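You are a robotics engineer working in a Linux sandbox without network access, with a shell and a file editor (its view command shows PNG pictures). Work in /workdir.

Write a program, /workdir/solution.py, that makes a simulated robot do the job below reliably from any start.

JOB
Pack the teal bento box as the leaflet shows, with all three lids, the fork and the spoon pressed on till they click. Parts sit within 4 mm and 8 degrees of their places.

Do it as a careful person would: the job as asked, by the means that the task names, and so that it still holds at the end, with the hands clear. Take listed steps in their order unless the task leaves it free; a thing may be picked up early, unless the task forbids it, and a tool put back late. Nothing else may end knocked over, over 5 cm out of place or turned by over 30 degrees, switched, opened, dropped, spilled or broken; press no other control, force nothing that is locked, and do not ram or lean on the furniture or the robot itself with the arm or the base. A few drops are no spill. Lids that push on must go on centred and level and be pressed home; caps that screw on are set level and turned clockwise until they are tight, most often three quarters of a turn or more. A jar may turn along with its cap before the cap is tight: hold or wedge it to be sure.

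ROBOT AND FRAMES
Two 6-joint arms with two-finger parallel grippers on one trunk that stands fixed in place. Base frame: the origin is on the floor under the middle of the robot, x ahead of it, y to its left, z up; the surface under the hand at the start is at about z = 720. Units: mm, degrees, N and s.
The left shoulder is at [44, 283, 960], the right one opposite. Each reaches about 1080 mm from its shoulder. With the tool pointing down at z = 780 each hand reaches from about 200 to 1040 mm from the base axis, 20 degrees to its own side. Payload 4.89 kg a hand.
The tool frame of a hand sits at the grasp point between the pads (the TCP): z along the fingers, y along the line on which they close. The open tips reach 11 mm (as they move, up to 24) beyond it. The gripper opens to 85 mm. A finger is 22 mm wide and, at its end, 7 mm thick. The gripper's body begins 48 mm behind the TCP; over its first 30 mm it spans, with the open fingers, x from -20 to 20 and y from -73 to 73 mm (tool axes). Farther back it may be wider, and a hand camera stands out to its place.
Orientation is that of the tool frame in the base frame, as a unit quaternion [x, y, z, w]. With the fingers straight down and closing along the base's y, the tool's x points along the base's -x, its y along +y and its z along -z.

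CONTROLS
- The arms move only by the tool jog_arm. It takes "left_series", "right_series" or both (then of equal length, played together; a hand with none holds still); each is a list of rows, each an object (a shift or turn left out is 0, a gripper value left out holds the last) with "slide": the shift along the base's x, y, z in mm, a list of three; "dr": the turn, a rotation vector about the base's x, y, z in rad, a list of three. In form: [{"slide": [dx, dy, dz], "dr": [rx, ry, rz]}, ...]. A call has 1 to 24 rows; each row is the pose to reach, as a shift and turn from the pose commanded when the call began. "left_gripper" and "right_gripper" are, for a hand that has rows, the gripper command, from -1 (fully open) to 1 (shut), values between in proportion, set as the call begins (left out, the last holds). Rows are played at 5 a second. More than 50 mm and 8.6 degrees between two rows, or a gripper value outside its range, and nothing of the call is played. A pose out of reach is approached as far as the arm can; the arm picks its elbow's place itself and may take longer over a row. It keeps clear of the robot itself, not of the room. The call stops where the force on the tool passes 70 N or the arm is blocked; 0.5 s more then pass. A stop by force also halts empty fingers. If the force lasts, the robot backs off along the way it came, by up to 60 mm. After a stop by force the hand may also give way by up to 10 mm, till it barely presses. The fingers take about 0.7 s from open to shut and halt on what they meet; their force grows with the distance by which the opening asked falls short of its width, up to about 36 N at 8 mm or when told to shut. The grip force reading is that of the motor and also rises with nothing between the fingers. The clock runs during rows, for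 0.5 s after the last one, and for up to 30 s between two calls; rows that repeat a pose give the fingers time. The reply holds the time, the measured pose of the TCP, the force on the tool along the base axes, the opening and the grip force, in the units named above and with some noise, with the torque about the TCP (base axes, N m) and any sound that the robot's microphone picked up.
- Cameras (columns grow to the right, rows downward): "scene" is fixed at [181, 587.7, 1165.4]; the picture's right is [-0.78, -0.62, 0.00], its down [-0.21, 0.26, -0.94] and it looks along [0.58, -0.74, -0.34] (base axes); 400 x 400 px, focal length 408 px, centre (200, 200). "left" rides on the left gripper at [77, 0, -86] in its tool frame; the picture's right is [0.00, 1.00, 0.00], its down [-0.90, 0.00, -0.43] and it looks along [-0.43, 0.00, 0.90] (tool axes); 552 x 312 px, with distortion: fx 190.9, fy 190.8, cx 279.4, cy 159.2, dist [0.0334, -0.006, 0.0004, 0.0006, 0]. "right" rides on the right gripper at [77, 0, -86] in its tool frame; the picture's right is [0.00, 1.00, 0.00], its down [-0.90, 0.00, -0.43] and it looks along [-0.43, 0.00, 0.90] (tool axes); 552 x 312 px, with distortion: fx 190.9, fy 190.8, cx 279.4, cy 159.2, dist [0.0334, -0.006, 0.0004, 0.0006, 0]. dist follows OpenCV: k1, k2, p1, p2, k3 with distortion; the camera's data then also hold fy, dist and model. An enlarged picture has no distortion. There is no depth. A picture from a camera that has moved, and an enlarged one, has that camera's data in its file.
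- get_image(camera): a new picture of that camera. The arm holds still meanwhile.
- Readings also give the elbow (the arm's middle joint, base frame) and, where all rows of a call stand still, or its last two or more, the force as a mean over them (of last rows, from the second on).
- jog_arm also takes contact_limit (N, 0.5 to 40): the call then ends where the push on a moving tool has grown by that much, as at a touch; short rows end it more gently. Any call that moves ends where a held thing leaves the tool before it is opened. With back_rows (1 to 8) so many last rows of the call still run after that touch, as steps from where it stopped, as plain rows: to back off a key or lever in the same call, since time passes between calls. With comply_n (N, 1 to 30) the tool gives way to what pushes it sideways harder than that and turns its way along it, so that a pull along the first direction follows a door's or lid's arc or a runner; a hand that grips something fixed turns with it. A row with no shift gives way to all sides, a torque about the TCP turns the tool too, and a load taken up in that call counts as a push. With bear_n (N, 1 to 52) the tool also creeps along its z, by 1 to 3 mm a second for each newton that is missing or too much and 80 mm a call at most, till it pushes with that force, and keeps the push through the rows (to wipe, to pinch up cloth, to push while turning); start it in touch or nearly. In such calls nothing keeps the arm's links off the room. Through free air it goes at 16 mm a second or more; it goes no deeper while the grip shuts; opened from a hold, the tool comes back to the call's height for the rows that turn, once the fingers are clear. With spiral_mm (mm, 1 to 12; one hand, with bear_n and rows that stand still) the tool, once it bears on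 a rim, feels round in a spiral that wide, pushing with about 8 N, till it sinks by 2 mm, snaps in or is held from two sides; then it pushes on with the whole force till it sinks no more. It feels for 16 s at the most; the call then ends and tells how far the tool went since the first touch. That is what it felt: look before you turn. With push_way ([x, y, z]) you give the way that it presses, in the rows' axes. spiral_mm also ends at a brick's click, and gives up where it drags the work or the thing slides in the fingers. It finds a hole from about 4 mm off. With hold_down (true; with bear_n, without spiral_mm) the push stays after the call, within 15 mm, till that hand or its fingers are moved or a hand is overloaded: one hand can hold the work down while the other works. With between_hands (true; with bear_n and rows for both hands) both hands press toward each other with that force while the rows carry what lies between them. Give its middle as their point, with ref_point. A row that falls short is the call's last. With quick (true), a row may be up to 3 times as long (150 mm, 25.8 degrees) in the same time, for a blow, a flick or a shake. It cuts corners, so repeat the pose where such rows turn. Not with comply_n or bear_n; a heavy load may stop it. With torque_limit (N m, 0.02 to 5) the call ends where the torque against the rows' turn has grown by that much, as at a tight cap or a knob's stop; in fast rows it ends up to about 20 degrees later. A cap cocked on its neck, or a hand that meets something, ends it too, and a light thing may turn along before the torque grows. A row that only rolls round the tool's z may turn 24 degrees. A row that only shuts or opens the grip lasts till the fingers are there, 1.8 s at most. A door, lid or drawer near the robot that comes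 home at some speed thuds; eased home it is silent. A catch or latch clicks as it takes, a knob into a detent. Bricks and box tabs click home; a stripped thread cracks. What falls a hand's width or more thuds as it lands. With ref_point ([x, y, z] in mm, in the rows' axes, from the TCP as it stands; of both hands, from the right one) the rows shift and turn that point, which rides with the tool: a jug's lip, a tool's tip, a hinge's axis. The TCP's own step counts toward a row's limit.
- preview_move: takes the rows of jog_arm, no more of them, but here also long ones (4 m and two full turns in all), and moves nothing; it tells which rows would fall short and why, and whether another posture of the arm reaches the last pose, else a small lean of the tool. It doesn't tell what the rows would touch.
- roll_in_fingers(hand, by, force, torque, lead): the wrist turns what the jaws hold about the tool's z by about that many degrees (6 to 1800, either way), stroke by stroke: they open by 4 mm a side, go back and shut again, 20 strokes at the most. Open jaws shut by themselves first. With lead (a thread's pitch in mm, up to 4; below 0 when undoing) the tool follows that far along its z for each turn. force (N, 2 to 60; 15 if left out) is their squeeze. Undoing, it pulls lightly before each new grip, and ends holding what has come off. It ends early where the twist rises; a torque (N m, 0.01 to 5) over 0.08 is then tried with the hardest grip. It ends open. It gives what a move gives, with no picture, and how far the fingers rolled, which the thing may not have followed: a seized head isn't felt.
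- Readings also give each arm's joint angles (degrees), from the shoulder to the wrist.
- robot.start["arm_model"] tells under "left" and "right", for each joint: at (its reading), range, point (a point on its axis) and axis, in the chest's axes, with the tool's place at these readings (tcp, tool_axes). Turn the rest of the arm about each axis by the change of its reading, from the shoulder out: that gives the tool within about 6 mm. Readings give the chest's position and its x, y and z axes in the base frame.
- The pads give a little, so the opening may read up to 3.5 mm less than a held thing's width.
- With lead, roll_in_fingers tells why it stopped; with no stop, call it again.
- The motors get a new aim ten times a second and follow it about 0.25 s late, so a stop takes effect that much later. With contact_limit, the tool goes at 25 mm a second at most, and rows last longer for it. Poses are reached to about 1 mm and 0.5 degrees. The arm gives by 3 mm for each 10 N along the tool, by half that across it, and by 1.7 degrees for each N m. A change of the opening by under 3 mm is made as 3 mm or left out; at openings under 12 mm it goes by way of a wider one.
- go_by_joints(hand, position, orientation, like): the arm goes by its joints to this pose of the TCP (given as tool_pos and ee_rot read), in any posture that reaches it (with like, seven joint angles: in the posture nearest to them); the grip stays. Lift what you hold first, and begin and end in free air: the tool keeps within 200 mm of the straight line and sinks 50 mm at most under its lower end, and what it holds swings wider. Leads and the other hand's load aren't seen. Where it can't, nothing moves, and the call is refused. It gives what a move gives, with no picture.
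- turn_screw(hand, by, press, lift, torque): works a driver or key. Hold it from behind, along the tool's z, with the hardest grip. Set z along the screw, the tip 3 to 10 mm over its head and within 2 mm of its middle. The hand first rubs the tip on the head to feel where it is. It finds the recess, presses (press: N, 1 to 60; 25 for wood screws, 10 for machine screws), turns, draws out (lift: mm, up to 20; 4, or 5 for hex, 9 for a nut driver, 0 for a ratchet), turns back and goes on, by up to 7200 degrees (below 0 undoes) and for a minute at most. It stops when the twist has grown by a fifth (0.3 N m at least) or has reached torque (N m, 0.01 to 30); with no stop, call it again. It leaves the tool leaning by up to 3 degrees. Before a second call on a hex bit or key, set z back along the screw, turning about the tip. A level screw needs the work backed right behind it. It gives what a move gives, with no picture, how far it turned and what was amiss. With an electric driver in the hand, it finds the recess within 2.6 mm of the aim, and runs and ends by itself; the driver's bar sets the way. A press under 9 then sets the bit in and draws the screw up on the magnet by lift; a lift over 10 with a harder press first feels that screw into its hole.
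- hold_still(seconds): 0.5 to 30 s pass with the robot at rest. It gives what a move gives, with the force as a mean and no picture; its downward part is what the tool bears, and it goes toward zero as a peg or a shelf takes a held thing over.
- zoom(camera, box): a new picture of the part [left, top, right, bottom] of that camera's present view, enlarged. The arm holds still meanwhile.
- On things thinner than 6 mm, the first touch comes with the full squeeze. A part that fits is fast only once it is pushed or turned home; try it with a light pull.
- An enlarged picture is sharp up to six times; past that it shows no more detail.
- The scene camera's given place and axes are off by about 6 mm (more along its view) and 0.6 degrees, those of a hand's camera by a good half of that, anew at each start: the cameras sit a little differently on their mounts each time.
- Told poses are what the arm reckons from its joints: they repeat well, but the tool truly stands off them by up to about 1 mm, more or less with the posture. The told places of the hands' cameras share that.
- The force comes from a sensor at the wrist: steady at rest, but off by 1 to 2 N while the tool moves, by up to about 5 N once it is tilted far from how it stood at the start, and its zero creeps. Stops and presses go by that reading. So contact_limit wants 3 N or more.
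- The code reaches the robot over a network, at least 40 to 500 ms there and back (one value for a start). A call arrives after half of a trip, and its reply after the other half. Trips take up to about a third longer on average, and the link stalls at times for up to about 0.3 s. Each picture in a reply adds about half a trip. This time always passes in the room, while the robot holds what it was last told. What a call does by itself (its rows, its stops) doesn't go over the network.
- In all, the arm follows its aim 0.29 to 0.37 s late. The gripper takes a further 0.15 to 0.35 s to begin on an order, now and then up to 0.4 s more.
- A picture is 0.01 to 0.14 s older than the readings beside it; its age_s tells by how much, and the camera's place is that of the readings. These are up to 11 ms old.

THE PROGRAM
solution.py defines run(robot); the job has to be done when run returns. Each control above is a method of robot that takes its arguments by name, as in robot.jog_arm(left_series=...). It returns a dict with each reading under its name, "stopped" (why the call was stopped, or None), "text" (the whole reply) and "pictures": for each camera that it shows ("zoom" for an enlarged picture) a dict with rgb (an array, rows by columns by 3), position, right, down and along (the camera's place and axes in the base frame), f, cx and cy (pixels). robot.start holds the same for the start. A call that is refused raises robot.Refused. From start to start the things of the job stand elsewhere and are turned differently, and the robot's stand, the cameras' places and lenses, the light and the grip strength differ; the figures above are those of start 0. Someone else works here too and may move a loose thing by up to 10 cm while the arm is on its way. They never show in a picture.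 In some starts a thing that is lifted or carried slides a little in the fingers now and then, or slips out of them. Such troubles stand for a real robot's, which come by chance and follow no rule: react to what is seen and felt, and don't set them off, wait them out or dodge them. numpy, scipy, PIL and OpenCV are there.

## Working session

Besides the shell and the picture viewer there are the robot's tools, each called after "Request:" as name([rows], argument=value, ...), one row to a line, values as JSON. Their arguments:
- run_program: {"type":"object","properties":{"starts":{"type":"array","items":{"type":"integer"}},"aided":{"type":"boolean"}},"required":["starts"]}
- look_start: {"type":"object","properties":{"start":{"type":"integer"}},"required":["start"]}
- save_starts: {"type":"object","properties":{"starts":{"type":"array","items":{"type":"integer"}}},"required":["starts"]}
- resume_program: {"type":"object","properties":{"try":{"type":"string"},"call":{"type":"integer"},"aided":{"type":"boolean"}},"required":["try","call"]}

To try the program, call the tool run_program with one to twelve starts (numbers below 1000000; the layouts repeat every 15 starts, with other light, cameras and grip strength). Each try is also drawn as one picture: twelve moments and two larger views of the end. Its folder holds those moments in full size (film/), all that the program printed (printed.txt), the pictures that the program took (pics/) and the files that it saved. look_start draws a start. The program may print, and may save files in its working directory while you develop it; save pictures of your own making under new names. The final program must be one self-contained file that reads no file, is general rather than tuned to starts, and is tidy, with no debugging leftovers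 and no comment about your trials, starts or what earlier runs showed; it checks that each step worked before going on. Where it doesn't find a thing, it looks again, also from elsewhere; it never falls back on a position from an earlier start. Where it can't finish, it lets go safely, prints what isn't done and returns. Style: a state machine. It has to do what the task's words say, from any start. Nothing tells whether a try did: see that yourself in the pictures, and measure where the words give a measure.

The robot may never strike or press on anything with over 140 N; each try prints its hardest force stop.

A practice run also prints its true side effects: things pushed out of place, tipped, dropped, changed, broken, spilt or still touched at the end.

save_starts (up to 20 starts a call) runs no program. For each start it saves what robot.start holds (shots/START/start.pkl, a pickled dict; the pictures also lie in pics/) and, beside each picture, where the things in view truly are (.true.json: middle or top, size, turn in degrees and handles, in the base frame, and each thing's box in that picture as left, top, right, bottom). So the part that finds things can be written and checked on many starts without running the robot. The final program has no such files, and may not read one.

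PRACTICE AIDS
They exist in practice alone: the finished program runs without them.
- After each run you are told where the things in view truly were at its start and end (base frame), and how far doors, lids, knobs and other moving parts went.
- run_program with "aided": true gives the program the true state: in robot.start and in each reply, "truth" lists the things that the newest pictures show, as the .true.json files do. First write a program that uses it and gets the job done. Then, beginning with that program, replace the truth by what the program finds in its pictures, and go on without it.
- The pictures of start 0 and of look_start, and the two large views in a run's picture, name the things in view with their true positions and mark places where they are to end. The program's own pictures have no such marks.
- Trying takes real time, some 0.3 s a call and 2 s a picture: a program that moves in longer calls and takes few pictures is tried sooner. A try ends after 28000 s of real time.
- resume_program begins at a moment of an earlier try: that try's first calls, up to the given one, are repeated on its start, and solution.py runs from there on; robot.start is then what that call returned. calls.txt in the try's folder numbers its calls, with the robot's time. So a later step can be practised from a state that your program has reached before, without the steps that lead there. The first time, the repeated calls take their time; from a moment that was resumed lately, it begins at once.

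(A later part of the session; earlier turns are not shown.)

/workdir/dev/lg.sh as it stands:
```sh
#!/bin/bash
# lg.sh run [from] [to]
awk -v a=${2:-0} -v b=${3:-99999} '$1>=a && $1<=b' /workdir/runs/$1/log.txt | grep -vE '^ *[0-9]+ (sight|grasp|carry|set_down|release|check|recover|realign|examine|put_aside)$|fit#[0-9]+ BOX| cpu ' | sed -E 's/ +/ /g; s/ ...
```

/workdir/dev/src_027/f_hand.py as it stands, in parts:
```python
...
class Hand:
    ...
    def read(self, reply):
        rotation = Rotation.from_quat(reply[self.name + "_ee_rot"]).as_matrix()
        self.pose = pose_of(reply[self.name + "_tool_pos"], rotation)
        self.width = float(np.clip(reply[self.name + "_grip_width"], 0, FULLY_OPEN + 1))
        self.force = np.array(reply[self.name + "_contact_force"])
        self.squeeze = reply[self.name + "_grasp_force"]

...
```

```bash
cd /workdir && cat dev/t13.py dev/t14.py dev/lib.py dev/vf.py; cat src/f_hand.py
```

```text
import sys,time,os; sys.path.insert(0,'/workdir/dev')
from t11 import *
class R: start={'pictures':{n:dict(rgb=np.zeros((312,552,3))) for n in('left','right')},**{n+k:v for n in('left','right') for k,v in dict(_ee_rot=[0,1,0,0],_tool_pos=[0,0,0],_grip_width=85,_contact_force=[0,0,0],_grasp_force=0).items()}}
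def packer(st):
    P=Packer(R); P.box=st['box']
    for h in P.hands.values(): h.board=st['board']
    P.things=[Thing(globals()[k],p,v,q) for k,p,v,q in st['things']]; P.use=lambda side:None
    for s in P.steps:
        if s.base is None or s.base.thing:
            s.thing=next((t for t in P.things if t.packed and t.kind is s.kind and distance(t.pose,P.home_of(s))<40),None)
    P.step=P.next_step(); return P
import lib; ENDS=[]; _tc=lib.taking_cost
def _tc2(k,p,t): c=_tc(k,p,t); ENDS.append((c,p)); return c
lib.taking_cost=_tc2
def go(P,tag,n=7):
    out=[]; t0=time.time()
    for _ in range(n):
        nxt=P.choose()
        if nxt==P.plan: nxt=nxt()
        if nxt==P.make_room: ENDS.clear(); nxt=nxt()
        m=P.move; th=P.thing
        if nxt==P.push:
            end=next(p for c,p in ENDS[1:] if c==m.cost); out.append('push %s -> %s %.0fdeg c%.0f t%.0f'%((m.place-th.pose)[:2,3].round(),(apply(end,th.kind.middle)-th.middle)[:2].round(),np.degrees(turn_between(th.pose,end)[2]),m.cost,lean(th.pose@m.grasp@DOWN))); th.pose=end; P.step.pushes+=1
        elif nxt==P.slide_box:
            top=P.box_top(); out.append('SLIDE %s c%.0f at %s t%.0f'%((m.place-top.pose)[:2,3].round(),m.cost,m.grasp[:3,3].round(),tilt_of(top.pose@m.grasp))); P.box_stands_at(m.place@inverse(top.pose)@P.box)
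        elif nxt in(P.sight,P.grasp):
            out.append('%s%s c%.0f w%.0f r%.1f t%.0f/%.0f%s'%(th.kind.name[:6],' PASS' if m.onward else ' staged(%.0f)'%lean(m.place)*m.staged,m.cost,m.width,m.room,lean(th.pose@m.grasp@DOWN),lean(m.place@m.grasp@DOWN),''))
            if not m.staged: out.append('OK'); break
            th.pose=levelled(th.kind,m.place,P.levels())
        else: out.append(nxt.__name__); break
    print(tag,'%.0fs'%(time.time()-t0),' | '.join(out),flush=True)
if __name__=='__main__':
  for a in sys.argv[1:]:
    run,i=a.split(':'); run=run if '_' in run else '026_start'+run; s,kind,others,raw,T=case(run,int(i))
    st=[x for x in pk(run,'states') if x['call']<=s['call']][-1]; P=packer(dict(st,board=s['board'],box=s['box']))
    views=[without_lookalikes(v,kind,others) for v in raw]
    r=search_pose(kind,s['spot'],views,Terrain(s['board'],s['box'],others),s['levels'],s['hints'])
    P.things=[t for t in P.things if not t.vague and (t.kind is not kind or np.linalg.norm(t.middle-T['centre'])>30)]+[Thing(kind,r.pose)]; P.inspected=True; P.thing=P.things[-1]
    for o in P.things[:-1]:
        if not o.packed and np.linalg.norm(o.middle-P.thing.middle)<kind.radius+35: a0=o.middle; P.follow(o,raw); print('  follow',o.kind.name,o.middle-a0)
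    for q in P.steps: q.pushes=2*('nopush' in os.environ)
    go(P,'%s %s e%.1f lean %.0f/%.0f m%.2f'%(a,kind.name,np.linalg.norm(P.things[-1].middle-T['centre']),lean(r.pose),T['tilt'],r.match))
import sys; sys.path.insert(0,'/workdir/dev')
from t13 import *
def load(a):
    run,i=a.split(':'); run=run if '_' in run else '026_start'+run; s,kind,others,raw,T=case(run,int(i))
    st=[x for x in pk(run,'states') if x['call']<=s['call']][-1]; P=packer(dict(st,board=s['board'],box=s['box']))
    views=[without_lookalikes(v,kind,others) for v in raw]
    r=search_pose(kind,s['spot'],views,Terrain(s['board'],s['box'],others),s['levels'],s['hints'])
    P.things=[t for t in P.things if not t.vague and (t.kind is not kind or np.linalg.norm(t.middle-T['centre'])>30)]+[Thing(kind,r.pose)]; P.inspected=True
    return P,P.things[-1],raw
def plan_view(P,th,R=130):
    c=th.middle; im=np.full((360,360,3),255,'u1'); px=lambda p:np.int32(np.round((c[[1,0]]-p[...,[1,0]])*180/R+180))
    for b in [apply(P.box,b) for b in box_solids()+fixtures()]: cv2.polylines(im,[cv2.convexHull(px(b))],True,(160,120,0))
    cv2.polylines(im,[cv2.convexHull(px(apply(P.hand.board,block(*BOARD,(0,)))))],True,(180,180,180))
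    for t in P.things:
        for b in t.bodies(): cv2.polylines(im,[cv2.convexHull(px(b))],True,(0,0,255) if t is th else (0,0,0))
    return im
if __name__=='__main__':
    ims=[]
    for a in sys.argv[1:]:
        P,th,raw=load(a); ims.append(plan_view(P,th)); 
        print(a,P.step.name,th.middle,'taking',taking_cost(th.kind,th.pose,P.terrain(th)),[ (t.kind.name,t.middle.round()) for t in P.things if t is not th and t.kind is th.kind])
    grid(ims,4)
import pickle,sys,numpy as np,cv2
np.set_printoptions(precision=2,suppress=True,linewidth=160)
import glob
for _f in sorted(glob.glob('/workdir/src/[a-y]_*.py')): exec(compile(open(_f).read(),_f,'exec'))
def load(run): return pickle.load(open(f'/workdir/runs/{run}/pics.pkl','rb'))
def draw(view,outline,pose,reach=2,s=1):
    im=(np.clip(view.rgb,0,1)*255).astype('u1')[...,::-1].copy()
    im[view.clear<1]=im[view.clear<1]//2+np.array([60,0,60],'u1')
    im=cv2.resize(im,None,fx=s,fy=s)
    sp,_,_=outline_points(outline,pose,view)
    for u in view.project(apply(pose,sp)): cv2.circle(im,tuple(int(round((a+.5)*s-.5)) for a in u),0,(255,255,255),1+(s>1))
    e=find_edges(outline,pose,view,reach)
    for u in e['pixels']: cv2.circle(im,tuple(int(round((a+.5)*s-.5)) for a in u),0,(0,0,0),1)
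    return im
def grid(ims,n,out='/tmp/m.png'):
    H=max(i.shape[0] for i in ims);W=max(i.shape[1] for i in ims)
    o=np.zeros((H*((len(ims)+n-1)//n),W*n,3),np.uint8)
    for k,i in enumerate(ims): o[k//n*H:k//n*H+i.shape[0],k%n*W:k%n*W+i.shape[1]]=i
    cv2.imwrite(out,o)
def mortho(view,pose,xr,yr,s=4,grid=10):
    import ortho
    p=dict(position=view.eye,right=view.pose[:3,0],down=view.pose[:3,1],along=view.pose[:3,2],f=view.focal,cx=view.centre[0]+.5,cy=view.centre[1]+.5,rgb=(np.clip(view.rgb,0,1)*255).astype('u1'))
    return ortho.ortho(p,pose[:3,3],pose[:3,0],pose[:3,1],xr,yr,s,grid)
def shapefit(mk,shape0,sspread,pose0,pspread,views,mount=None,reaches=(10,6,3,1.5,1,1),mspread=None):
    """fit shape params + pose (+ mount); outline points are re-linearised via the shape's numeric derivative"""
    ns=len(shape0); x=np.r_[np.zeros(6),shape0,mount if mount is not None else []]
    prior=np.r_[np.zeros(6),shape0,np.zeros(6) if mount is not None else []]
    sp=np.r_[pspread,sspread,([4,4,4,.01,.01,.01] if mspread is None else mspread) if mount is not None else []]
    for reach in reaches:
        if mount is not None:
            for v in views: v.set_mount(x[-6:])
        o=mk(*x[6:6+ns]); pose=nudged(pose0,x[:6])
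        E=[find_edges(o,pose,v,reach) for v in views]
        V0=np.vstack(list(o.bodies)+list(o.loops)); D=[]
        for k in range(ns):
            y=x[6:6+ns].copy(); y[k]+=1e-3; o2=mk(*y); D.append((np.vstack(list(o2.bodies)+list(o2.loops))-V0)/1e-3)
        DE=[]
        for e in E:
            d=np.linalg.norm(e['spots'][:,None]-V0,axis=2)
            # on a segment between two vertices: find the pair
            W=np.zeros_like(d)
            for i in range(len(d)):
                c=np.argsort(d[i])[:min(len(V0),250)]; a=c[0]
                u=V0[c]-V0[a]; L=np.linalg.norm(u,axis=1)+1e-9; t=np.clip(u@(e['spots'][i]-V0[a])/L**2,0,1)
                r=np.linalg.norm(V0[a]+t[:,None]*u-e['spots'][i],axis=1); j=np.argmin(r)
                W[i,a]+=1-t[j]; W[i,c[j]]+=t[j]
            DE.append(np.array([W@dk for dk in D]).reshape(ns,len(d),3))
        x0=x.copy()
        def err(x):
            out=[]
            for v,e,de in zip(views,E,DE):
                if mount is not None: v.set_mount(x[-6:])
                e2=dict(e); e2['spots']=e['spots']+np.tensordot(x[6:6+ns]-x0[6:6+ns],de,1)
                out.append(edge_errors(e2,nudged(pose0,x[:6]),v))
            return np.concatenate(out)
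        x=solve(err,x,sp,reach/2,prior)
    r=err(x)
    return nudged(pose0,x[:6]),x[6:6+ns],x[6+ns:],(np.median(abs(r)),len(r),sum(e['seen'] for e in E))
M0=np.r_[-1.05,-0.05,-4.3,np.radians([.125,-.37,-.18]),0.0005]
def mkview(p,h='right',m=M0,white=np.ones(3)):
    v=View(p,p['state'][h+'_tool_pos'],m,white); v.w=p['state'][h+'_grip_width']; return v
def tri(vs,px):
    A=np.zeros((3,3));b=np.zeros(3);L=[]
    for v,u in zip(vs,px):
        d=unit(v.pose[:3,:3]@np.r_[(np.array(u)-v.centre)/v.focal,1]); Q=np.eye(3)-np.outer(d,d); A+=Q;b+=Q@v.eye;L.append((Q,v.eye))
    x=np.linalg.solve(A,b); return x,[round(float(np.linalg.norm(Q@(x-e))),2) for Q,e in L]
class shots:
    def __init__(self,run): self.S=pickle.load(open(f'/workdir/runs/{run}/shots.pkl','rb'))
    def __len__(self): return len(self.S)
    def __getitem__(self,i):
        if isinstance(i,slice): return [self[j] for j in range(*i.indices(len(self)))]
        s=self.S[i]; p=dict(s['p']); p['rgb']=cv2.imdecode(p['jpg'],1)
        v=View(p,s['pos'],s['mount'],s['white']); v.width=s['w']; v.hand=s['hand']; v.call=s['call']; v.truth=s["truth"]; v.state=s["state"]
        for body in finger_bodies(v.width): v.hide(apply(v.tool,body),1.5)
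        return v
def pk(run,name): return pickle.load(open(f'/workdir/runs/{run}/{name}.pkl','rb'))
def show(v):
    im=(np.clip(v.rgb,0,1)*255).astype('u1')[...,::-1].copy(); im[v.clear<1]=im[v.clear<1]//2+np.array([60,0,60],'u1'); return im
import sys; sys.path.insert(0,'/workdir/dev')
from lib import *
# vf.py run fitno...   draws the fits ; 'sN' = plain shot N
run=sys.argv[1]; V=shots(run); F=pickle.load(open(f'/workdir/runs/{run}/fits.pkl','rb')); ims=[]
for a in sys.argv[2:]:
    if a[0]=='s': im=show(V[int(a[1:])]); cv2.putText(im,a,(3,12),0,.45,(0,0,255),1); ims.append(im); continue
    f=F[int(a)]; o=BOX if f['kind']=='BOX' else globals()[f['kind']].outline
    for n in f['views']:
        im=draw(V[n],o,f['pose']); cv2.putText(im,f'{a}:{n}',(3,12),0,.45,(0,0,255),1); ims.append(im)
grid(ims,3)


# ---------------------------------------------------------------------------------------------
# A hand with its camera
# ---------------------------------------------------------------------------------------------

class Blocked(Exception):
    """A move did not end where it should."""


class Hand:
    """One arm: its readings, its moves and its pictures.

    `held` is the part between its fingers, with its pose in the tool frame. `board` is the board's
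    frame as this arm's joints tell it.
    """

    def __init__(self, robot, name):
        self.robot, self.name = robot, name
        self.side = 1 if name == "left" else -1
        self.lens = robot.start["pictures"][name]
        self.view_size = np.array(np.shape(self.lens["rgb"])[1::-1])
        self.mount, self.white, self.board, self.held = np.zeros(7), None, None, None
        self.heard_click = False
        self.read(robot.start)

    def read(self, reply):
        rotation = Rotation.from_quat(reply[self.name + "_ee_rot"]).as_matrix()
        self.pose = pose_of(reply[self.name + "_tool_pos"], rotation)
        self.width = float(np.clip(reply[self.name + "_grip_width"], 0, FULLY_OPEN + 1))
        self.force = np.array(reply[self.name + "_contact_force"])
        self.squeeze = reply[self.name + "_grasp_force"]

    def listen(self, reply):
        self.heard_click |= any(word in sound for sound in re.findall("heard:.*", reply["text"]) for word in ("snap", "click"))

    @property
    def load(self):
        """Points around what the hand carries, in the tool frame."""
        return apply(self.held.pose, self.held.kind.shell) if self.held else np.zeros((0, 3))

    def play(self, poses, opening=None, **options):
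        """Moves through the poses; returns why the move was stopped, or None."""
        if opening is not None:
            options[self.name + "_gripper"] = float(np.clip(1 - 2 * opening / FULLY_OPEN, -1, 1))
        poses = [row for start, end in zip([self.pose] + poses, poses) for row in rows_between(start, end, math.ceil(
            max(distance(start, end) / 48, np.linalg.norm(turn_between(start, end)) / 0.146, 1)))]
        for first in range(0, len(poses), 24):
            rows = [{"slide": (pose[:3, 3] - self.pose[:3, 3]).tolist(), "dr": turn_between(self.pose, pose).tolist()}
                    for pose in poses[first:first + 24]]
            reply = self.robot.jog_arm(**{self.name + "_series": rows}, **options)
            self.read(reply)
            self.listen(reply)
            if reply["stopped"]:
                return reply["stopped"]
        return None

    def grip(self, opening):
        if self.play([self.pose] * 4, opening):
            self.play([self.pose] * 4, opening)

    def grips(self, kind, width):
        """Whether the jaws bear on a thing of that kind and width."""
        return self.squeeze > 0.5 and max(width - kind.give - 7.5, 1.2) < self.width < width + 3

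    def take(self, thing, move):
        """Shuts the jaws on the thing, and tells whether they have it. A soft one is pinched as lightly as will do."""
        kind = thing.kind
        for tighter in (0, 1.2, 2.4) if kind.give else (10,):
            self.grip(move.width - kind.give - tighter)
            if self.grips(kind, move.width):
                self.held = Thing(kind, inverse(self.pose) @ thing.pose)
                self.held.pose[1, 3] = inverse(move.grasp)[1, 3]
                return True
            self.grip(jaw_opening(move.width + TAKING_GAP))
        return False

    def let_go(self, opening):
        self.held = None
        self.grip(opening)

    def slide(self, goal, step=25.0, **options):
        """Moves in a straight line and settles there."""
        return self.play(straight_path(self.side, self.pose, goal, step) + [goal], **options)

    def within_reach(self, pose, spare=4.0):
        """The pose, drawn level toward the shoulder as far as it takes to reach it."""
        inward = shift(*(2 * unit((SHOULDER * (1, self.side, 1) - pose[:3, 3]) * (1, 1, 0))))
        for _ in range(200):
            if spare_reach(self.side, pose) >= spare:
                break
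            pose = inward @ pose
        return pose

    def path_through(self, corners, step=40.0):
        return [row for start, end in zip(corners, corners[1:]) for row in straight_path(self.side, start, end, step)]

    def level_for(self, corners, terrain, opening):
        """The height of the TCP at which the hand and its load clear all along the way, seen or not."""
        rows = np.array(corners[:1] + self.path_through(corners, 20.0))
        rows[:, 2, 3] = 0
        carried = np.insert(np.vstack([apply(row, self.load) for row in rows]), 3, 0, axis=1)
        balls = np.vstack([robot_balls(self.side, rows, opening).reshape(-1, 4), carried])
        return max(terrain.lift_for(balls, 12.0), BOARD_Z + 36 - np.min(balls[:, 2] - balls[:, 3])) + 12.0

    def above(self, pose, terrain, opening):
        """The pose, raised clear of all around it."""
        level = self.level_for([pose], terrain, opening)
        return self.within_reach(shift(z=max(level - pose[2, 3], 25)) @ pose)

    def travel(self, goal, terrain, opening=None):
        """Goes up, across and down to the goal."""
        routes = []
        for back in (0, 70, 140):
            detour = [shift(x=-back) @ self.pose, shift(x=-back) @ goal] if back else []
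            corners = [self.pose] + detour + [goal]
            level = self.level_for(corners, terrain, max(self.width, opening or 0))
            routes.append((max(level, self.pose[2, 3], goal[2, 3]) + back / 10, level, corners))
        _, level, corners = min(routes, key=lambda route: route[0])
        high = [self.within_reach(shift(z=max(level - corner[2, 3], 0)) @ corner) for corner in corners]
        rows = []
        for leg in ([self.pose, high[0]], high, [high[-1], goal]):
            if distance(leg[0], leg[-1]) > 2 or leg is high:
                rows += [self.within_reach(row, 1.0) for row in self.path_through(leg) + [leg[-1]]]
        stopped = self.play(rows + [goal], opening)
        if stopped or distance(self.pose, goal) > 5:
            raise Blocked(stopped or "the hand fell short of its goal")

    def feel_to(self, goal, *stops):
        """Goes by the stops to the goal, unless it touches something; returns how far short of the goal it ended."""
        self.play(self.path_through([self.pose, *stops, goal], 5.0) + [goal], contact_limit=6)
        return distance(self.pose, goal)

    def come_down(self, tool, terrain, opening):
        """Goes over and down to the tool pose, the last stretch square to the jaws; tells whether it got there."""
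        near = shift(*(25 * unit(UP - tool[2, 1] * tool[:3, 1]))) @ tool
        self.travel(self.above(shift(*(near - tool)[:2, 3]) @ tool, terrain, opening), terrain, opening)
        return self.feel_to(tool, near) < 3

    def push_down(self, goal, force, firm=True):
        """Pushes slowly to the goal, if firm on against it, with that force; returns how far above it it ended."""
        beyond = shift(z=(-0.6 * force - 3) * firm) @ goal
        step = max(0.8, distance(self.pose, beyond) / 22.5)
        self.play(straight_path(self.side, self.pose, beyond, step)[:24], contact_limit=force)
        return self.pose[2, 3] - goal[2, 3]

    def rise(self, height):
        stopped = self.slide(self.within_reach(shift(z=height) @ self.pose), 20.0)
        if stopped:
            raise Blocked(stopped)

    def peer(self, eye, target, terrain, roll=None, opening=FULLY_OPEN):
        """Brings the camera to look at the target from the eye, or from as near it as the arm gets."""
        roll = roll_of(self.side, self.pose) if roll is None else roll
        inward = 20 * unit((SHOULDER * (1, self.side, 1) - eye) * (1, 1, 0))
        options = []
        for steps in range(16):
            place = eye + steps * inward
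            camera = frame_along(place, target - place + (1e-3, 0, 0))
            poses = np.array([camera @ turn("z", about) @ inverse(CAMERA) for about in range(0, 360, 10)])
            rolls, tilts = roll_of(self.side, poses), tilt_of(poses)
            able = (spare_reach(self.side, poses) > 25) & (np.abs(rolls) < ROLL_LIMIT) & (tilts < 60)
            able &= terrain.room(robot_balls(self.side, poses, FULLY_OPEN) - (0, 0, 20, 0)).min(axis=1) >= AMPLE_ROOM
            costs = steps + np.abs(rolls - roll) / 30 + (tilts / 45) ** 2
            options += list(zip(costs[able], poses[able]))
        if not options:
            raise Blocked("there is no way to look at that spot")
        self.travel(min(options, key=lambda option: option[0])[1], terrain, opening)

    def picture(self, left, top, right, bottom):
        """An enlarged picture of that part of the camera's view, with the fingers marked as hiding it."""
        reply = self.robot.zoom(camera=self.name, box=[int(left), int(top), int(right), int(bottom)])
        picture = reply["pictures"]["zoom"]
        self.listen(reply)
        if self.white is None:
            self.white = white_of(picture["rgb"])
        view = View(picture, self.pose[:3, 3], self.mount, self.white)
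        view.width, self.pose = self.width, view.tool
        for body in finger_bodies(self.width):
            view.hide(apply(view.tool, body), 1.5)
        return view

    def pixels_of(self, points, pose):
        """Where the points lie in the camera's whole view when the tool is at the pose."""
        local = apply(inverse(pose @ CAMERA @ nudged(np.eye(4), self.mount)), points)
        return local[:, :2] / np.maximum(local[:, 2:], 30) * self.lens["f"] + (self.lens["cx"], self.lens["cy"])

    def drawn_back(self, pose, points):
        """The pose, raised and shifted toward the camera's side until the view takes in all the points."""
        for _ in range(6):
            pixels = self.pixels_of(points, pose)
            if np.all((pixels > 0) & (pixels < self.view_size)):
                break
            pose = self.within_reach(shift(*(8 * pose[:2, 0]), 10) @ pose)
        return pose

    def look_at(self, points):
        """A picture that shows the points as large as it can."""
        pixels = self.pixels_of(points, self.pose)
        low, high = np.clip([pixels.min(axis=0), pixels.max(axis=0)], 0, self.view_size)
        half = np.clip(np.max((high - low + 8) / self.view_size), 0.2, 0.8) * self.view_size / 2
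        middle = np.clip((low + high) / 2, half, self.view_size - half)
        return self.picture(*(middle - half), *(middle + half))
```

```bash
cd /workdir && W=170 dev/lg.sh 027_start202 200 220; echo; W=170 dev/lg.sh 027_start212 215 252 | grep -v fit#; echo;  W=170 dev/lg.sh 027_start212 276 290
```

```text
 203 fit#78 PEPPER_POT [67, 68, 69, 70] m 0.97 sh 0.99 [976.8 65.6 727.6] lean 0.3 d [0.2 -0.2 0.] rot [0. -0. -1.2]
 203 search#2 [67, 68, 69, 70] m 0.99 fit#95
 203 examined divider judge [905.7 -17. 729.3] lean 90 TRUE green box divider [907.0, -17.0, 730.0] 90 -20.0
 203 judged divider [102. -21.3 90.] False -> choose
 203 make_room
 203 PUSH divider L cost 11.7 way [-69.6 18.6 0.] from [905.7 -17. 729.3] tilt 39
 203 -> push divider
 203 push
 206 l cl6 [997.1 -18.3 755.6] F [0.9 2.5 0.6] w 0.0 22.8 
 207 l cl8 [927.9 0.1 756.] F [2.2 1.7 3.] w 0.0 22.4 
 217 fit#97 WRAP [71, 72, 73, 74] m 0.87 sh 0.99 [786.2 41.8 728.9] lean 3.7 d [1.3 0.7 -0.] rot [-0. 0. -8.]
 217 search#3 [71, 72, 73, 74] m 0.79 fit#104
 217 examined divider judge [905.7 -16.4 728.5] lean 90 TRUE green box divider [905.0, -17.0, 730.0] 90 -20.0
 217 judged divider [102.6 -22. 90.] False -> choose
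 217 inspect

 217 box [26.2 -0.5 0.] rot [0. -0. -0.2]
 217 undone ['left divider', 'pepper pot', 'tofu pot']
 217 make_room
 217 PUSH divider L cost inf way [-62.3 36.2 0.] from [806.2 124.9 730.9] tilt 25
 217 -> push divider
 217 push
 219 l cl6 [890.1 107. 756.2] F [0.5 -1.7 -0.8] w 0.0 24.1 
 220 l cl8 [827.8 143.6 756.8] F [2.4 -2.6 1.] w 0.0 24.6 
 230 examined divider judge [805.1 125. 730.6] lean 94 TRUE green box divider [805.0, 125.0, 730.0] 90 11.0
 230 judged divider [120. -20.8 94.3] False -> choose
 230 inspect
 238 box [26.2 -0.5 0.] rot [0. -0. -0.2]
 238 undone ['left divider', 'pepper pot', 'tofu pot']
 238 judged divider [120. -20.8 94.3] False -> choose
 238 make_room
 238 PUSH divider L cost inf way [-62.3 36.2 0.] from [805.1 125. 730.6] tilt 14
 238 -> push divider
 238 push
 240 l cl6 [894.1 112.5 755.6] F [1. -1.2 -0.4] w 0.0 28.9 
 241 l cl8 [831.7 148.1 757.3] F [2.9 -2.3 2.6] w 0.0 28.9 
 251 examined divider judge [797.3 127.2 730.9] lean 90 TRUE green box divider [797.0, 127.0, 730.0] 90 11.0
 251 judged divider [123.6 -20.5 90.1] False -> choose
 251 inspect

 276 ===== left divider try 10 R cost 23.6 PASS w3 w 36 room 3.9 tilt 56 38 [796. 127.4 730.8]
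 281 fit#166 measure [95, 96] m *92 94 94 94 90 83 sh 0.91 [795.2 109.8 729.5] lean 90.0 d [0.6 0.3 -1.3] rot [-0. -0. -0.3]
 281 ===== left divider try 11 R cost 24.2 PASS w3 w 36 room 3.4 tilt 56 38 [796.7 127.7 729.5]
 283 r cl6 [729.7 133.7 751.] F [0.2 -2.7 -0.8] w 44.0 0.1 
 284 r [729.7 133.8 751.2] F [0.6 -2.5 -0.4] w 36.0 36.2 
 286 fit#172 measure_held [97] m *99 99 88 100 100 100 sh 0.69 [663.1 56.3 843.] lean 52.2 d [0.4 -0.6 0.7] rot [-0. -0. -0.]
 286 hand_over
 287 r [645.2 31.3 815.5] F [-0.4 0. 2.2] w 26.0 0.1 row 7 : the held thing left the tool
 287 !! Blocked('row 7 (right hand): the held thing left the tool; the commanded pose is now the measured one')
 290 -> survey divider
 290 survey
```

```bash
cd /workdir && W=190 dev/lg.sh 027_start206 449 475; echo; W=190 dev/lg.sh 027_start209 505 606 | grep -v "fit#" | head -60; grep -E "found" runs/027_start209/log.txt | head -1
```

```text
 449 ===== front wrap's pick try 2 L cost 11.4 w 12.7 room 14.0 tilt 56 34 [720.5 68.6 735.4]
 451 l [736.8 84.9 798.6] F [-0.5 -0.9 -4.8] w 31.2 0.1 
 452 l cl6 [737. 84.7 752.4] F [-0.5 -1.1 -4.8] w 31.2 0.1 
 453 l [737. 84.7 752.5] F [-0.4 -1.2 -4.6] w 12.3 24.1 
 455 fit#432 measure_held [141] m 40 40 *0 40 40 2 sh 0.11 [860. -4.7 777.3] lean 0.3 d [-0.1 -0. -0.1] rot [0. -0. 0.]
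 457 fit#441 measure_held [142] m 74 74 62 80 80 *95 sh 0.58 [887.5 46.1 785.7] lean 9.7 d [6.4 0.2 -3.9] rot [-0.2 9.7 0.1]
 457 fit#442 WRAP [142] m 0.79 sh 0.56 [859.5 -4.3 733.] lean 0.0 d [-0.7 0.1 -0.] rot [0. -0. -0.]
 459 l cl6 [829.3 -4.9 800.9] F [1.6 -4. 0.8] w 12.3 23.7 
 460 l cl5 [828.6 -4.9 791.7] F [1.8 -3.7 3.3] w 12.3 23.8 row 18 : 
 461 l [828.7 -4.9 791.1] F [1.3 -3.8 0.5] w 23.1 0.1 
 462 l [828.6 -4.6 835.7] F [1.4 -3.8 0.2] w 23.1 0.0 
 462 left at [0.2 -0.3 6.9] rot [-0.3 -0.5 -0.]
 466 fit#448 measure [143, 144] m 10 11 11 11 7 *6 sh 0.61 [866.9 -3.2 737.2] lean 0.0 d [7.2 1.4 -14.9] rot [0.3 0.5 0.6]
 466 believable pick False m 0.06 share 0.04
 474 search#4 [145, 146, 147, 148] None
 474 examined pick survey [859.5 -4.5 769.6] lean 1 TRUE red food pick [829.0, -6.0, 750.0] 180 114.0
 474 survey

 505 l [813.9 95.6 785.9] F [-0.9 2.7 -0.8] w 30.4 0.1 
 506 l [814.1 95.6 830.8] F [-0.4 2.9 -1.4] w 30.4 0.1 
 506 left at [0.3 0.3 -0.2] rot [-0.1 0.3 0.3]
 510 judged pick [1.9 0. 0.] True -> choose
 510 make_room
 510 SLIDE R cost 1.4 way [-27.6 27. 0.] at [-77.5 -0. 65.2]
 510 -> slide_box pick
 510 slide_box
 513 r cl6 [721. 19. 795.] F [-0.3 0.8 0.6] w 22.4 0.1 
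 515 r cl20 [693.7 45.4 794.9] F [2.4 -2. 0.4] w 3.2 37.6 
 517 inspect
 526 box [-26.5 25.6 -0.] rot [0. -0. -0.2]
 526 undone ["front wrap's pick", 'big lid', 'ice pack']
 528 ===== front wrap's pick try 2 R cost 28.8 staged w 3.5 room 13.9 tilt 15 17 [909.3 39.7 732.3]
 534 r cl6 [905.1 28.3 759.3] F [-0.1 2.7 1.] w 20.7 0.1 
 535 r [905.4 27.8 761.9] F [-0.7 1.8 5.5] w 0.0 31.7 
 536 r [905.3 27.8 762.] F [0.1 2.9 0.9] w 14.1 0.0 
 536 !! Blocked('the fingers did not get hold of the pick')
 538 -> survey pick
 538 survey
 558 found [('pick', 907, 40, 734)]
 566 examined pick judge [907. 42.3 734.7] lean 90 TRUE red food pick [907.0, 41.0, 735.0] 88 165.0
 566 judged pick [190.8 -21.3 90.] False -> choose
 566 inspect
 574 SLIDE R cost 1.4 way [26.5 -25.6 0.] at [-77.5 -0. 65.2]
 574 box [-26.5 25.6 -0.] rot [0. -0. -0.2]
 574 undone ["front wrap's pick", 'big lid', 'ice pack']
 574 slide_box
 578 r cl6 [694. 44.8 794.8] F [0.3 1.3 0.4] w 22.0 0.0 
 580 r cl20 [720. 18.8 794.5] F [-1.3 0.4 0.4] w 3.2 38.0 
 582 inspect
 591 box [-0.4 1. -0.] rot [0. -0. 0.6]
 591 undone ["front wrap's pick", 'big lid', 'ice pack']
 591 make_room
 591 PUSH pick L cost 8.4 way [9.8 -35.7 0.] from [907. 42.3 734.7] tilt 14
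 591 -> push pick
 591 push
 594 l cl6 [906.8 83.4 758.1] F [-0.8 1.8 -0.1] w 0.0 31.4 
 595 l cl8 [916.8 48.3 757.9] F [-1. 1.9 -0.3] w 0.0 31.8 
 605 examined pick judge [945.6 34.8 726.5] lean 90 TRUE red food pick [945.0, 33.0, 726.0] 88 180.0
 605 judged pick [197.1 -29.5 90.] False -> choose
 605 inspect
  45   found [('big li', 829, -261, 746), ('ice pa', 604, -74, 737), ('pot li', 649, 343, 732), ('pot li', 614, 207, 734), ('spoon', 637, -257, 741), ('carrot', 796, 216, 748), ('brocco', 796, 311, 747), ('fork', 697, -257, 741), ('pepper', 876, 216, 743), ('tofu p', 939, 294, 738), ('divide', 816, 381, 747), ('divide', 816, 416, 746), ('wrap', 702, 224, 743), ('wrap', 715, 310, 742), ('pick', 906, 40, 732), ('pick', 565, 86, 727)]
```

```bash
cd /workdir && W=190 dev/lg.sh 027_start216 0 2000 | grep -B12 -A12 "did not enter" | head -90
```

```text
 454 r [861.2 -107.5 811.5] F [1.4 0.8 -0.6] w 51.7 0.1 
 454 left at [0.2 0.4 -0.1] rot [-0.2 -0.2 -0.1]
 458 fit#388 measure [134, 135] m 90 90 90 89 *90 80 sh 0.99 [860.3 -106. 734.4] lean 0.0 d [0.6 -0.7 1.5] rot [0.2 0.2 2.8]
 458 judged wrap [0.8 1.3 0.] True -> choose
 458 ===== back wrap's pick try 1 R cost 11.3 w 12.7 room 14.0 tilt 54 34 [752.6 102.3 736.6]
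 463 fit#395 measure [136, 137] m 100 100 100 100 100 *98 sh 0.55 [748.3 119.4 735.5] lean 90.0 d [-0.7 0. -0.6] rot [1.6 0.3 -2.2]
 465 r cl6 [755. 79.3 752.3] F [1.9 -0.7 0.6] w 31.6 0.2 
 466 r [755. 79.3 752.3] F [2. -1. 0.7] w 12.4 31.0 
 469 fit#398 measure_held [138] m 98 98 *98 98 98 98 sh 0.56 [934.1 -105.6 776.9] lean 0.0 d [0.2 0. 0.1] rot [0. 0. 0.]
 469 fit#402 WRAP [138] m 1.00 sh 0.61 [934. -105.9 732.8] lean 0.0 d [-0. -0.4 -0.] rot [0. 0. -0.]
 471 r cl6 [916.7 -107.4 801.2] F [1.6 0.5 0.] w 12.4 30.7 
 472 r cl5 [916.4 -107.2 797.1] F [1.2 0.1 2.9] w 12.4 30.7 row 13 : 
 472 !! Blocked('the pick did not enter its seat')
 474 -> realign pick
 486 box [0.3 0.3 0.] rot [0. 0. -0.1]
 488 fit#404 measure_held [143] m *96 96 96 94 94 94 sh 0.53 [934.2 -106.3 776.8] lean 0.1 d [0.5 0. -0.] rot [0. -0. -0.]
 488 fit#410 WRAP [143] m 1.00 sh 0.62 [934.3 -105.9 732.8] lean 0.0 d [0.3 0.1 -0.] rot [0. 0. -0.]
 490 r cl6 [917. -107.2 801.6] F [1.6 0.6 0.] w 12.4 30.0 
 491 r cl5 [917.4 -107.7 797.2] F [0.9 0.8 2.6] w 12.4 30.8 row 12 : 
 491 !! Blocked('the pick did not enter its seat')
 493 -> realign pick
 505 box [0.3 0.3 0.] rot [0. 0. -0.1]
 507 fit#412 measure_held [148] m *100 100 100 100 100 100 sh 0.52 [934.5 -105.7 777.2] lean 0.1 d [0.4 0. -0.1] rot [0. -0. 0.]
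 507 fit#418 WRAP [148] m 1.00 sh 0.61 [934.1 -105.9 732.8] lean 0.0 d [-0.2 -0. -0.] rot [0. 0. -0.]
 509 r cl6 [917.1 -105.8 801.2] F [1.2 -0.1 0.1] w 12.4 30.5 
 510 r cl5 [917. -105.2 797.] F [1.5 0.2 2.5] w 12.4 30.7 row 12 : 
 510 !! Blocked('the pick did not enter its seat')
 512 -> realign pick
 524 box [0.3 0.3 0.] rot [0. 0. -0.1]
 526 fit#420 measure_held [153] m *96 96 96 94 94 96 sh 0.53 [934.6 -106.2 777.1] lean 0.1 d [0.2 0. -0.1] rot [0. -0. 0.]
 526 fit#426 WRAP [153] m 0.99 sh 0.61 [934.1 -105.8 732.8] lean 0.0 d [-0.1 0.1 -0.] rot [0. 0. -0.]
 528 r cl6 [916.8 -108.5 801.1] F [1.2 0.5 0.2] w 12.4 30.3 
 529 r cl5 [917.3 -107.8 797.] F [1.8 0.4 2.9] w 12.4 30.3 row 13 : 
 529 !! Blocked('the pick did not enter its seat')
 531 -> realign pick
 543 box [0.3 0.3 0.] rot [0. 0. -0.1]
 545 fit#428 measure_held [158] m *85 85 38 82 85 85 sh 0.41 [936.4 -105.9 780.2] lean 0.2 d [1.9 0.1 3.4] rot [0. 0. -0.]
 545 fit#434 WRAP [158] m 1.00 sh 0.62 [934.4 -106. 732.8] lean 0.0 d [0.3 -0.2 -0.] rot [0. 0. -0.]
 547 r cl6 [917. -106.7 798.4] F [1.4 0.5 0.] w 12.4 29.7 
 548 r cl5 [917.4 -107.2 782.7] F [1.7 0.2 2.3] w 12.4 29.3 
 549 r [917.1 -107.3 782.3] F [1.5 -0.1 2.6] w 16.0 0.1 
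 550 r [916.5 -107.3 826.6] F [1.6 0.6 -0.1] w 16.0 0.1 
 550 left at [1.9 0.3 0.6] rot [-0.2 -0. 0.3]
 554 fit#435 measure [159, 160] m *78 78 30 78 78 57 sh 0.66 [934.2 -106.6 738.8] lean 0.0 d [-2.1 -0.8 -6.9] rot [0.2 0. -1.9]
 554 judged pick [0.6 1.7 0.] True -> choose
 554 inspect
```

```bash
cd /workdir && cat dev/audit.py | head -40; python dev/audit.py 027 | cut -c1-200; python - <<'E'
import glob,re
rows=[]
for f in sorted(glob.glob('runs/02[2-7]_start*/log.txt')):
    L=open(f).read().split('\n'); on=False
    for i,l in enumerate(L):
        if '=====' in l: on='pick' in l and 'staged' not in l
        if on and "{'contact_limit': 5}" in l:
            g=lambda s:[float(x) for x in re.findall(r'-?\d+\.?\d*',s.split('}')[1].split(' w ')[0])]
            a,b=g(L[i-1]),g(l); rows.append((f.split('/')[1],round(a[2]-b[2],1),[round(b[3+k]-a[3+k],1) for k in range(3)],'stopped' in l))
print(len(rows)); 
import numpy as np
print('unstopped dF z',np.percentile([r[2][2] for r in rows if not r[3]],[0,10,50,90,100]),'travel',np.percentile([r[1] for r in rows if not r[3]],[0,10,50,90,100]))
for r in rows:
    if r[3]: print(r)
E
```

```text
import sys,re,glob
for d in sorted(glob.glob('/workdir/runs/%s_*'%sys.argv[1])):
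    L=open(d+'/log.txt').read().split('\n'); out=[]; step=None; snaps={}; tries={}; worst=(0,'')
    for l in L:
        m=re.search(r'===== (.*) try (\d+)',l)
        if m: step=m[1]; tries[step]=tries.get(step,0)+1
        if 'heard' in l and ('snap' in l or 'click' in l): snaps[step]=snaps.get(step,0)+len(re.findall('snap|click',l))
        if '!!' in l: out.append(l.split()[0]+':'+re.sub(r".*Blocked\(.|.\)$|the |stopped in row \d+ |; the comm.*|\(\w+ hand\): ",'',l).replace('did not enter its seat','miss').replace('held thing left tool','DROP')[:32])
        m=re.search(r'judged (.*) \[(.*)\] True',l)
        if m:
            e=[float(x) for x in m[2].split()]
            if max(e[0],abs(e[1]),e[2]/2)>2.4: out.append(l.split()[0]+':judged %s %s'%(m[1],e))
    n=lambda w:sum(1 for l in L if re.match(r' *\d+ %s$'%w,l))
    print(d.split('start')[-1],L[-2].split()[0],'snaps',''.join(str(snaps.pop(k,0)) for k in("pepper pot's lid","tofu pot's lid",'big lid','fork','spoon')),snaps or '','sv%d ex%d in%d ho%d mr%d pa%d'%tuple(map(n,('survey','examine','inspect','hand_over','make_room','put_aside'))),{k:v for k,v in tries.items() if v>1+('pick' in k)} or '',' | '.join(out))
202 334 snaps 00000  sv6 ex8 in5 ho0 mr8 pa0 {'right divider': 2} 60:injected: DROP
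204 784 snaps 11000  sv13 ex12 in8 ho0 mr6 pa0 {'tofu pot': 2, "pepper pot's lid": 2, 'back wrap': 4, 'front wrap': 2, "back wrap's pick": 3} 120:injected: DROP | 183:injected: DROP | 258:injected: DR
205 805 snaps 11111  sv8 ex7 in9 ho0 mr1 pa0 {'pepper pot': 4, 'tofu pot': 4, "pepper pot's lid": 3, 'ice pack': 2, 'spoon': 3} 77:injected: DROP | 125:injected: DROP | 228:injected: DROP | 327:inject
206 800 snaps 11000  sv17 ex15 in4 ho0 mr0 pa0 {'left divider': 2} 80:injected: DROP | 143:injected: DROP | 194:injected: DROP | 390:injected: DROP
207 311 snaps 00000  sv8 ex7 in5 ho0 mr5 pa0 {'right divider': 4} 54:injected: DROP | 96:fingers did not get hold of divi | 140:fingers did not get hold of divi | 181:fingers did not get hold of divi
209 750 snaps 11000  sv12 ex11 in9 ho1 mr7 pa0 {'right divider': 2, 'pepper pot': 2, 'tofu pot': 2, 'carrot cup': 3, 'front wrap': 2} 55:injected: DROP | 177:injected: DROP | 319:injected: DROP | 437:
210 337 snaps 00000  sv8 ex6 in1 ho0 mr5 pa0 {'tofu pot': 2, "pepper pot's lid": 2} 170:injected: DROP
212 346 snaps 00000  sv3 ex4 in9 ho1 mr7 pa0 {'left divider': 8} 75:injected: DROP | 287:DROP
213 688 snaps 11111  sv7 ex6 in8 ho0 mr0 pa0 {'tofu pot': 2, 'carrot cup': 4, 'front wrap': 2, "front wrap's pick": 3} 113:injected: DROP | 229:injected: DROP | 326:injected: DROP | 392:injected: DROP
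214 784 snaps 11111  sv6 ex8 in13 ho1 mr4 pa0 {'right divider': 2, 'left divider': 3, "tofu pot's lid": 2, 'big lid': 2} 57:injected: DROP | 218:injected: DROP | 387:injected: DROP | 497:injected: DRO
215 691 snaps 11111  sv6 ex5 in8 ho0 mr0 pa0 {'pepper pot': 2, 'tofu pot': 2, "pepper pot's lid": 2, 'broccoli cup': 2, 'back wrap': 2} 80:injected: DROP | 198:injected: DROP | 317:injected: DROP | 38
216 853 snaps 11111  sv6 ex8 in11 ho0 mr4 pa0 {'pepper pot': 2, "tofu pot's lid": 2, 'broccoli cup': 4, 'back wrap': 2, "front wrap's pick": 4, 'ice pack': 2} 111:injected: DROP | 283:injected: DROP |
82
unstopped dF z [-1.1  -0.5   0.1   0.67  2.7 ] travel [ 1.4 15.  15.8 16.6 17.3]
('023_start22', 10.2, [0.3, 0.1, 0.6], True)
('024_start167', 2.3, [-0.4, 0.5, 1.2], True)
('025_start200', 16.8, [0.2, -0.4, 1.3], True)
('027_start206', 9.2, [0.2, 0.3, 2.5], True)
('027_start216', 4.1, [-0.4, -0.4, 2.9], True)
('027_start216', 4.4, [-0.7, 0.2, 2.6], True)
('027_start216', 4.2, [0.3, 0.3, 2.4], True)
('027_start216', 4.1, [0.6, -0.1, 2.7], True)
```

```bash
cd /workdir && python dev/vf.py 027_start206 432 441 s143 s144 s141 s142
```

```text
(no output)
```

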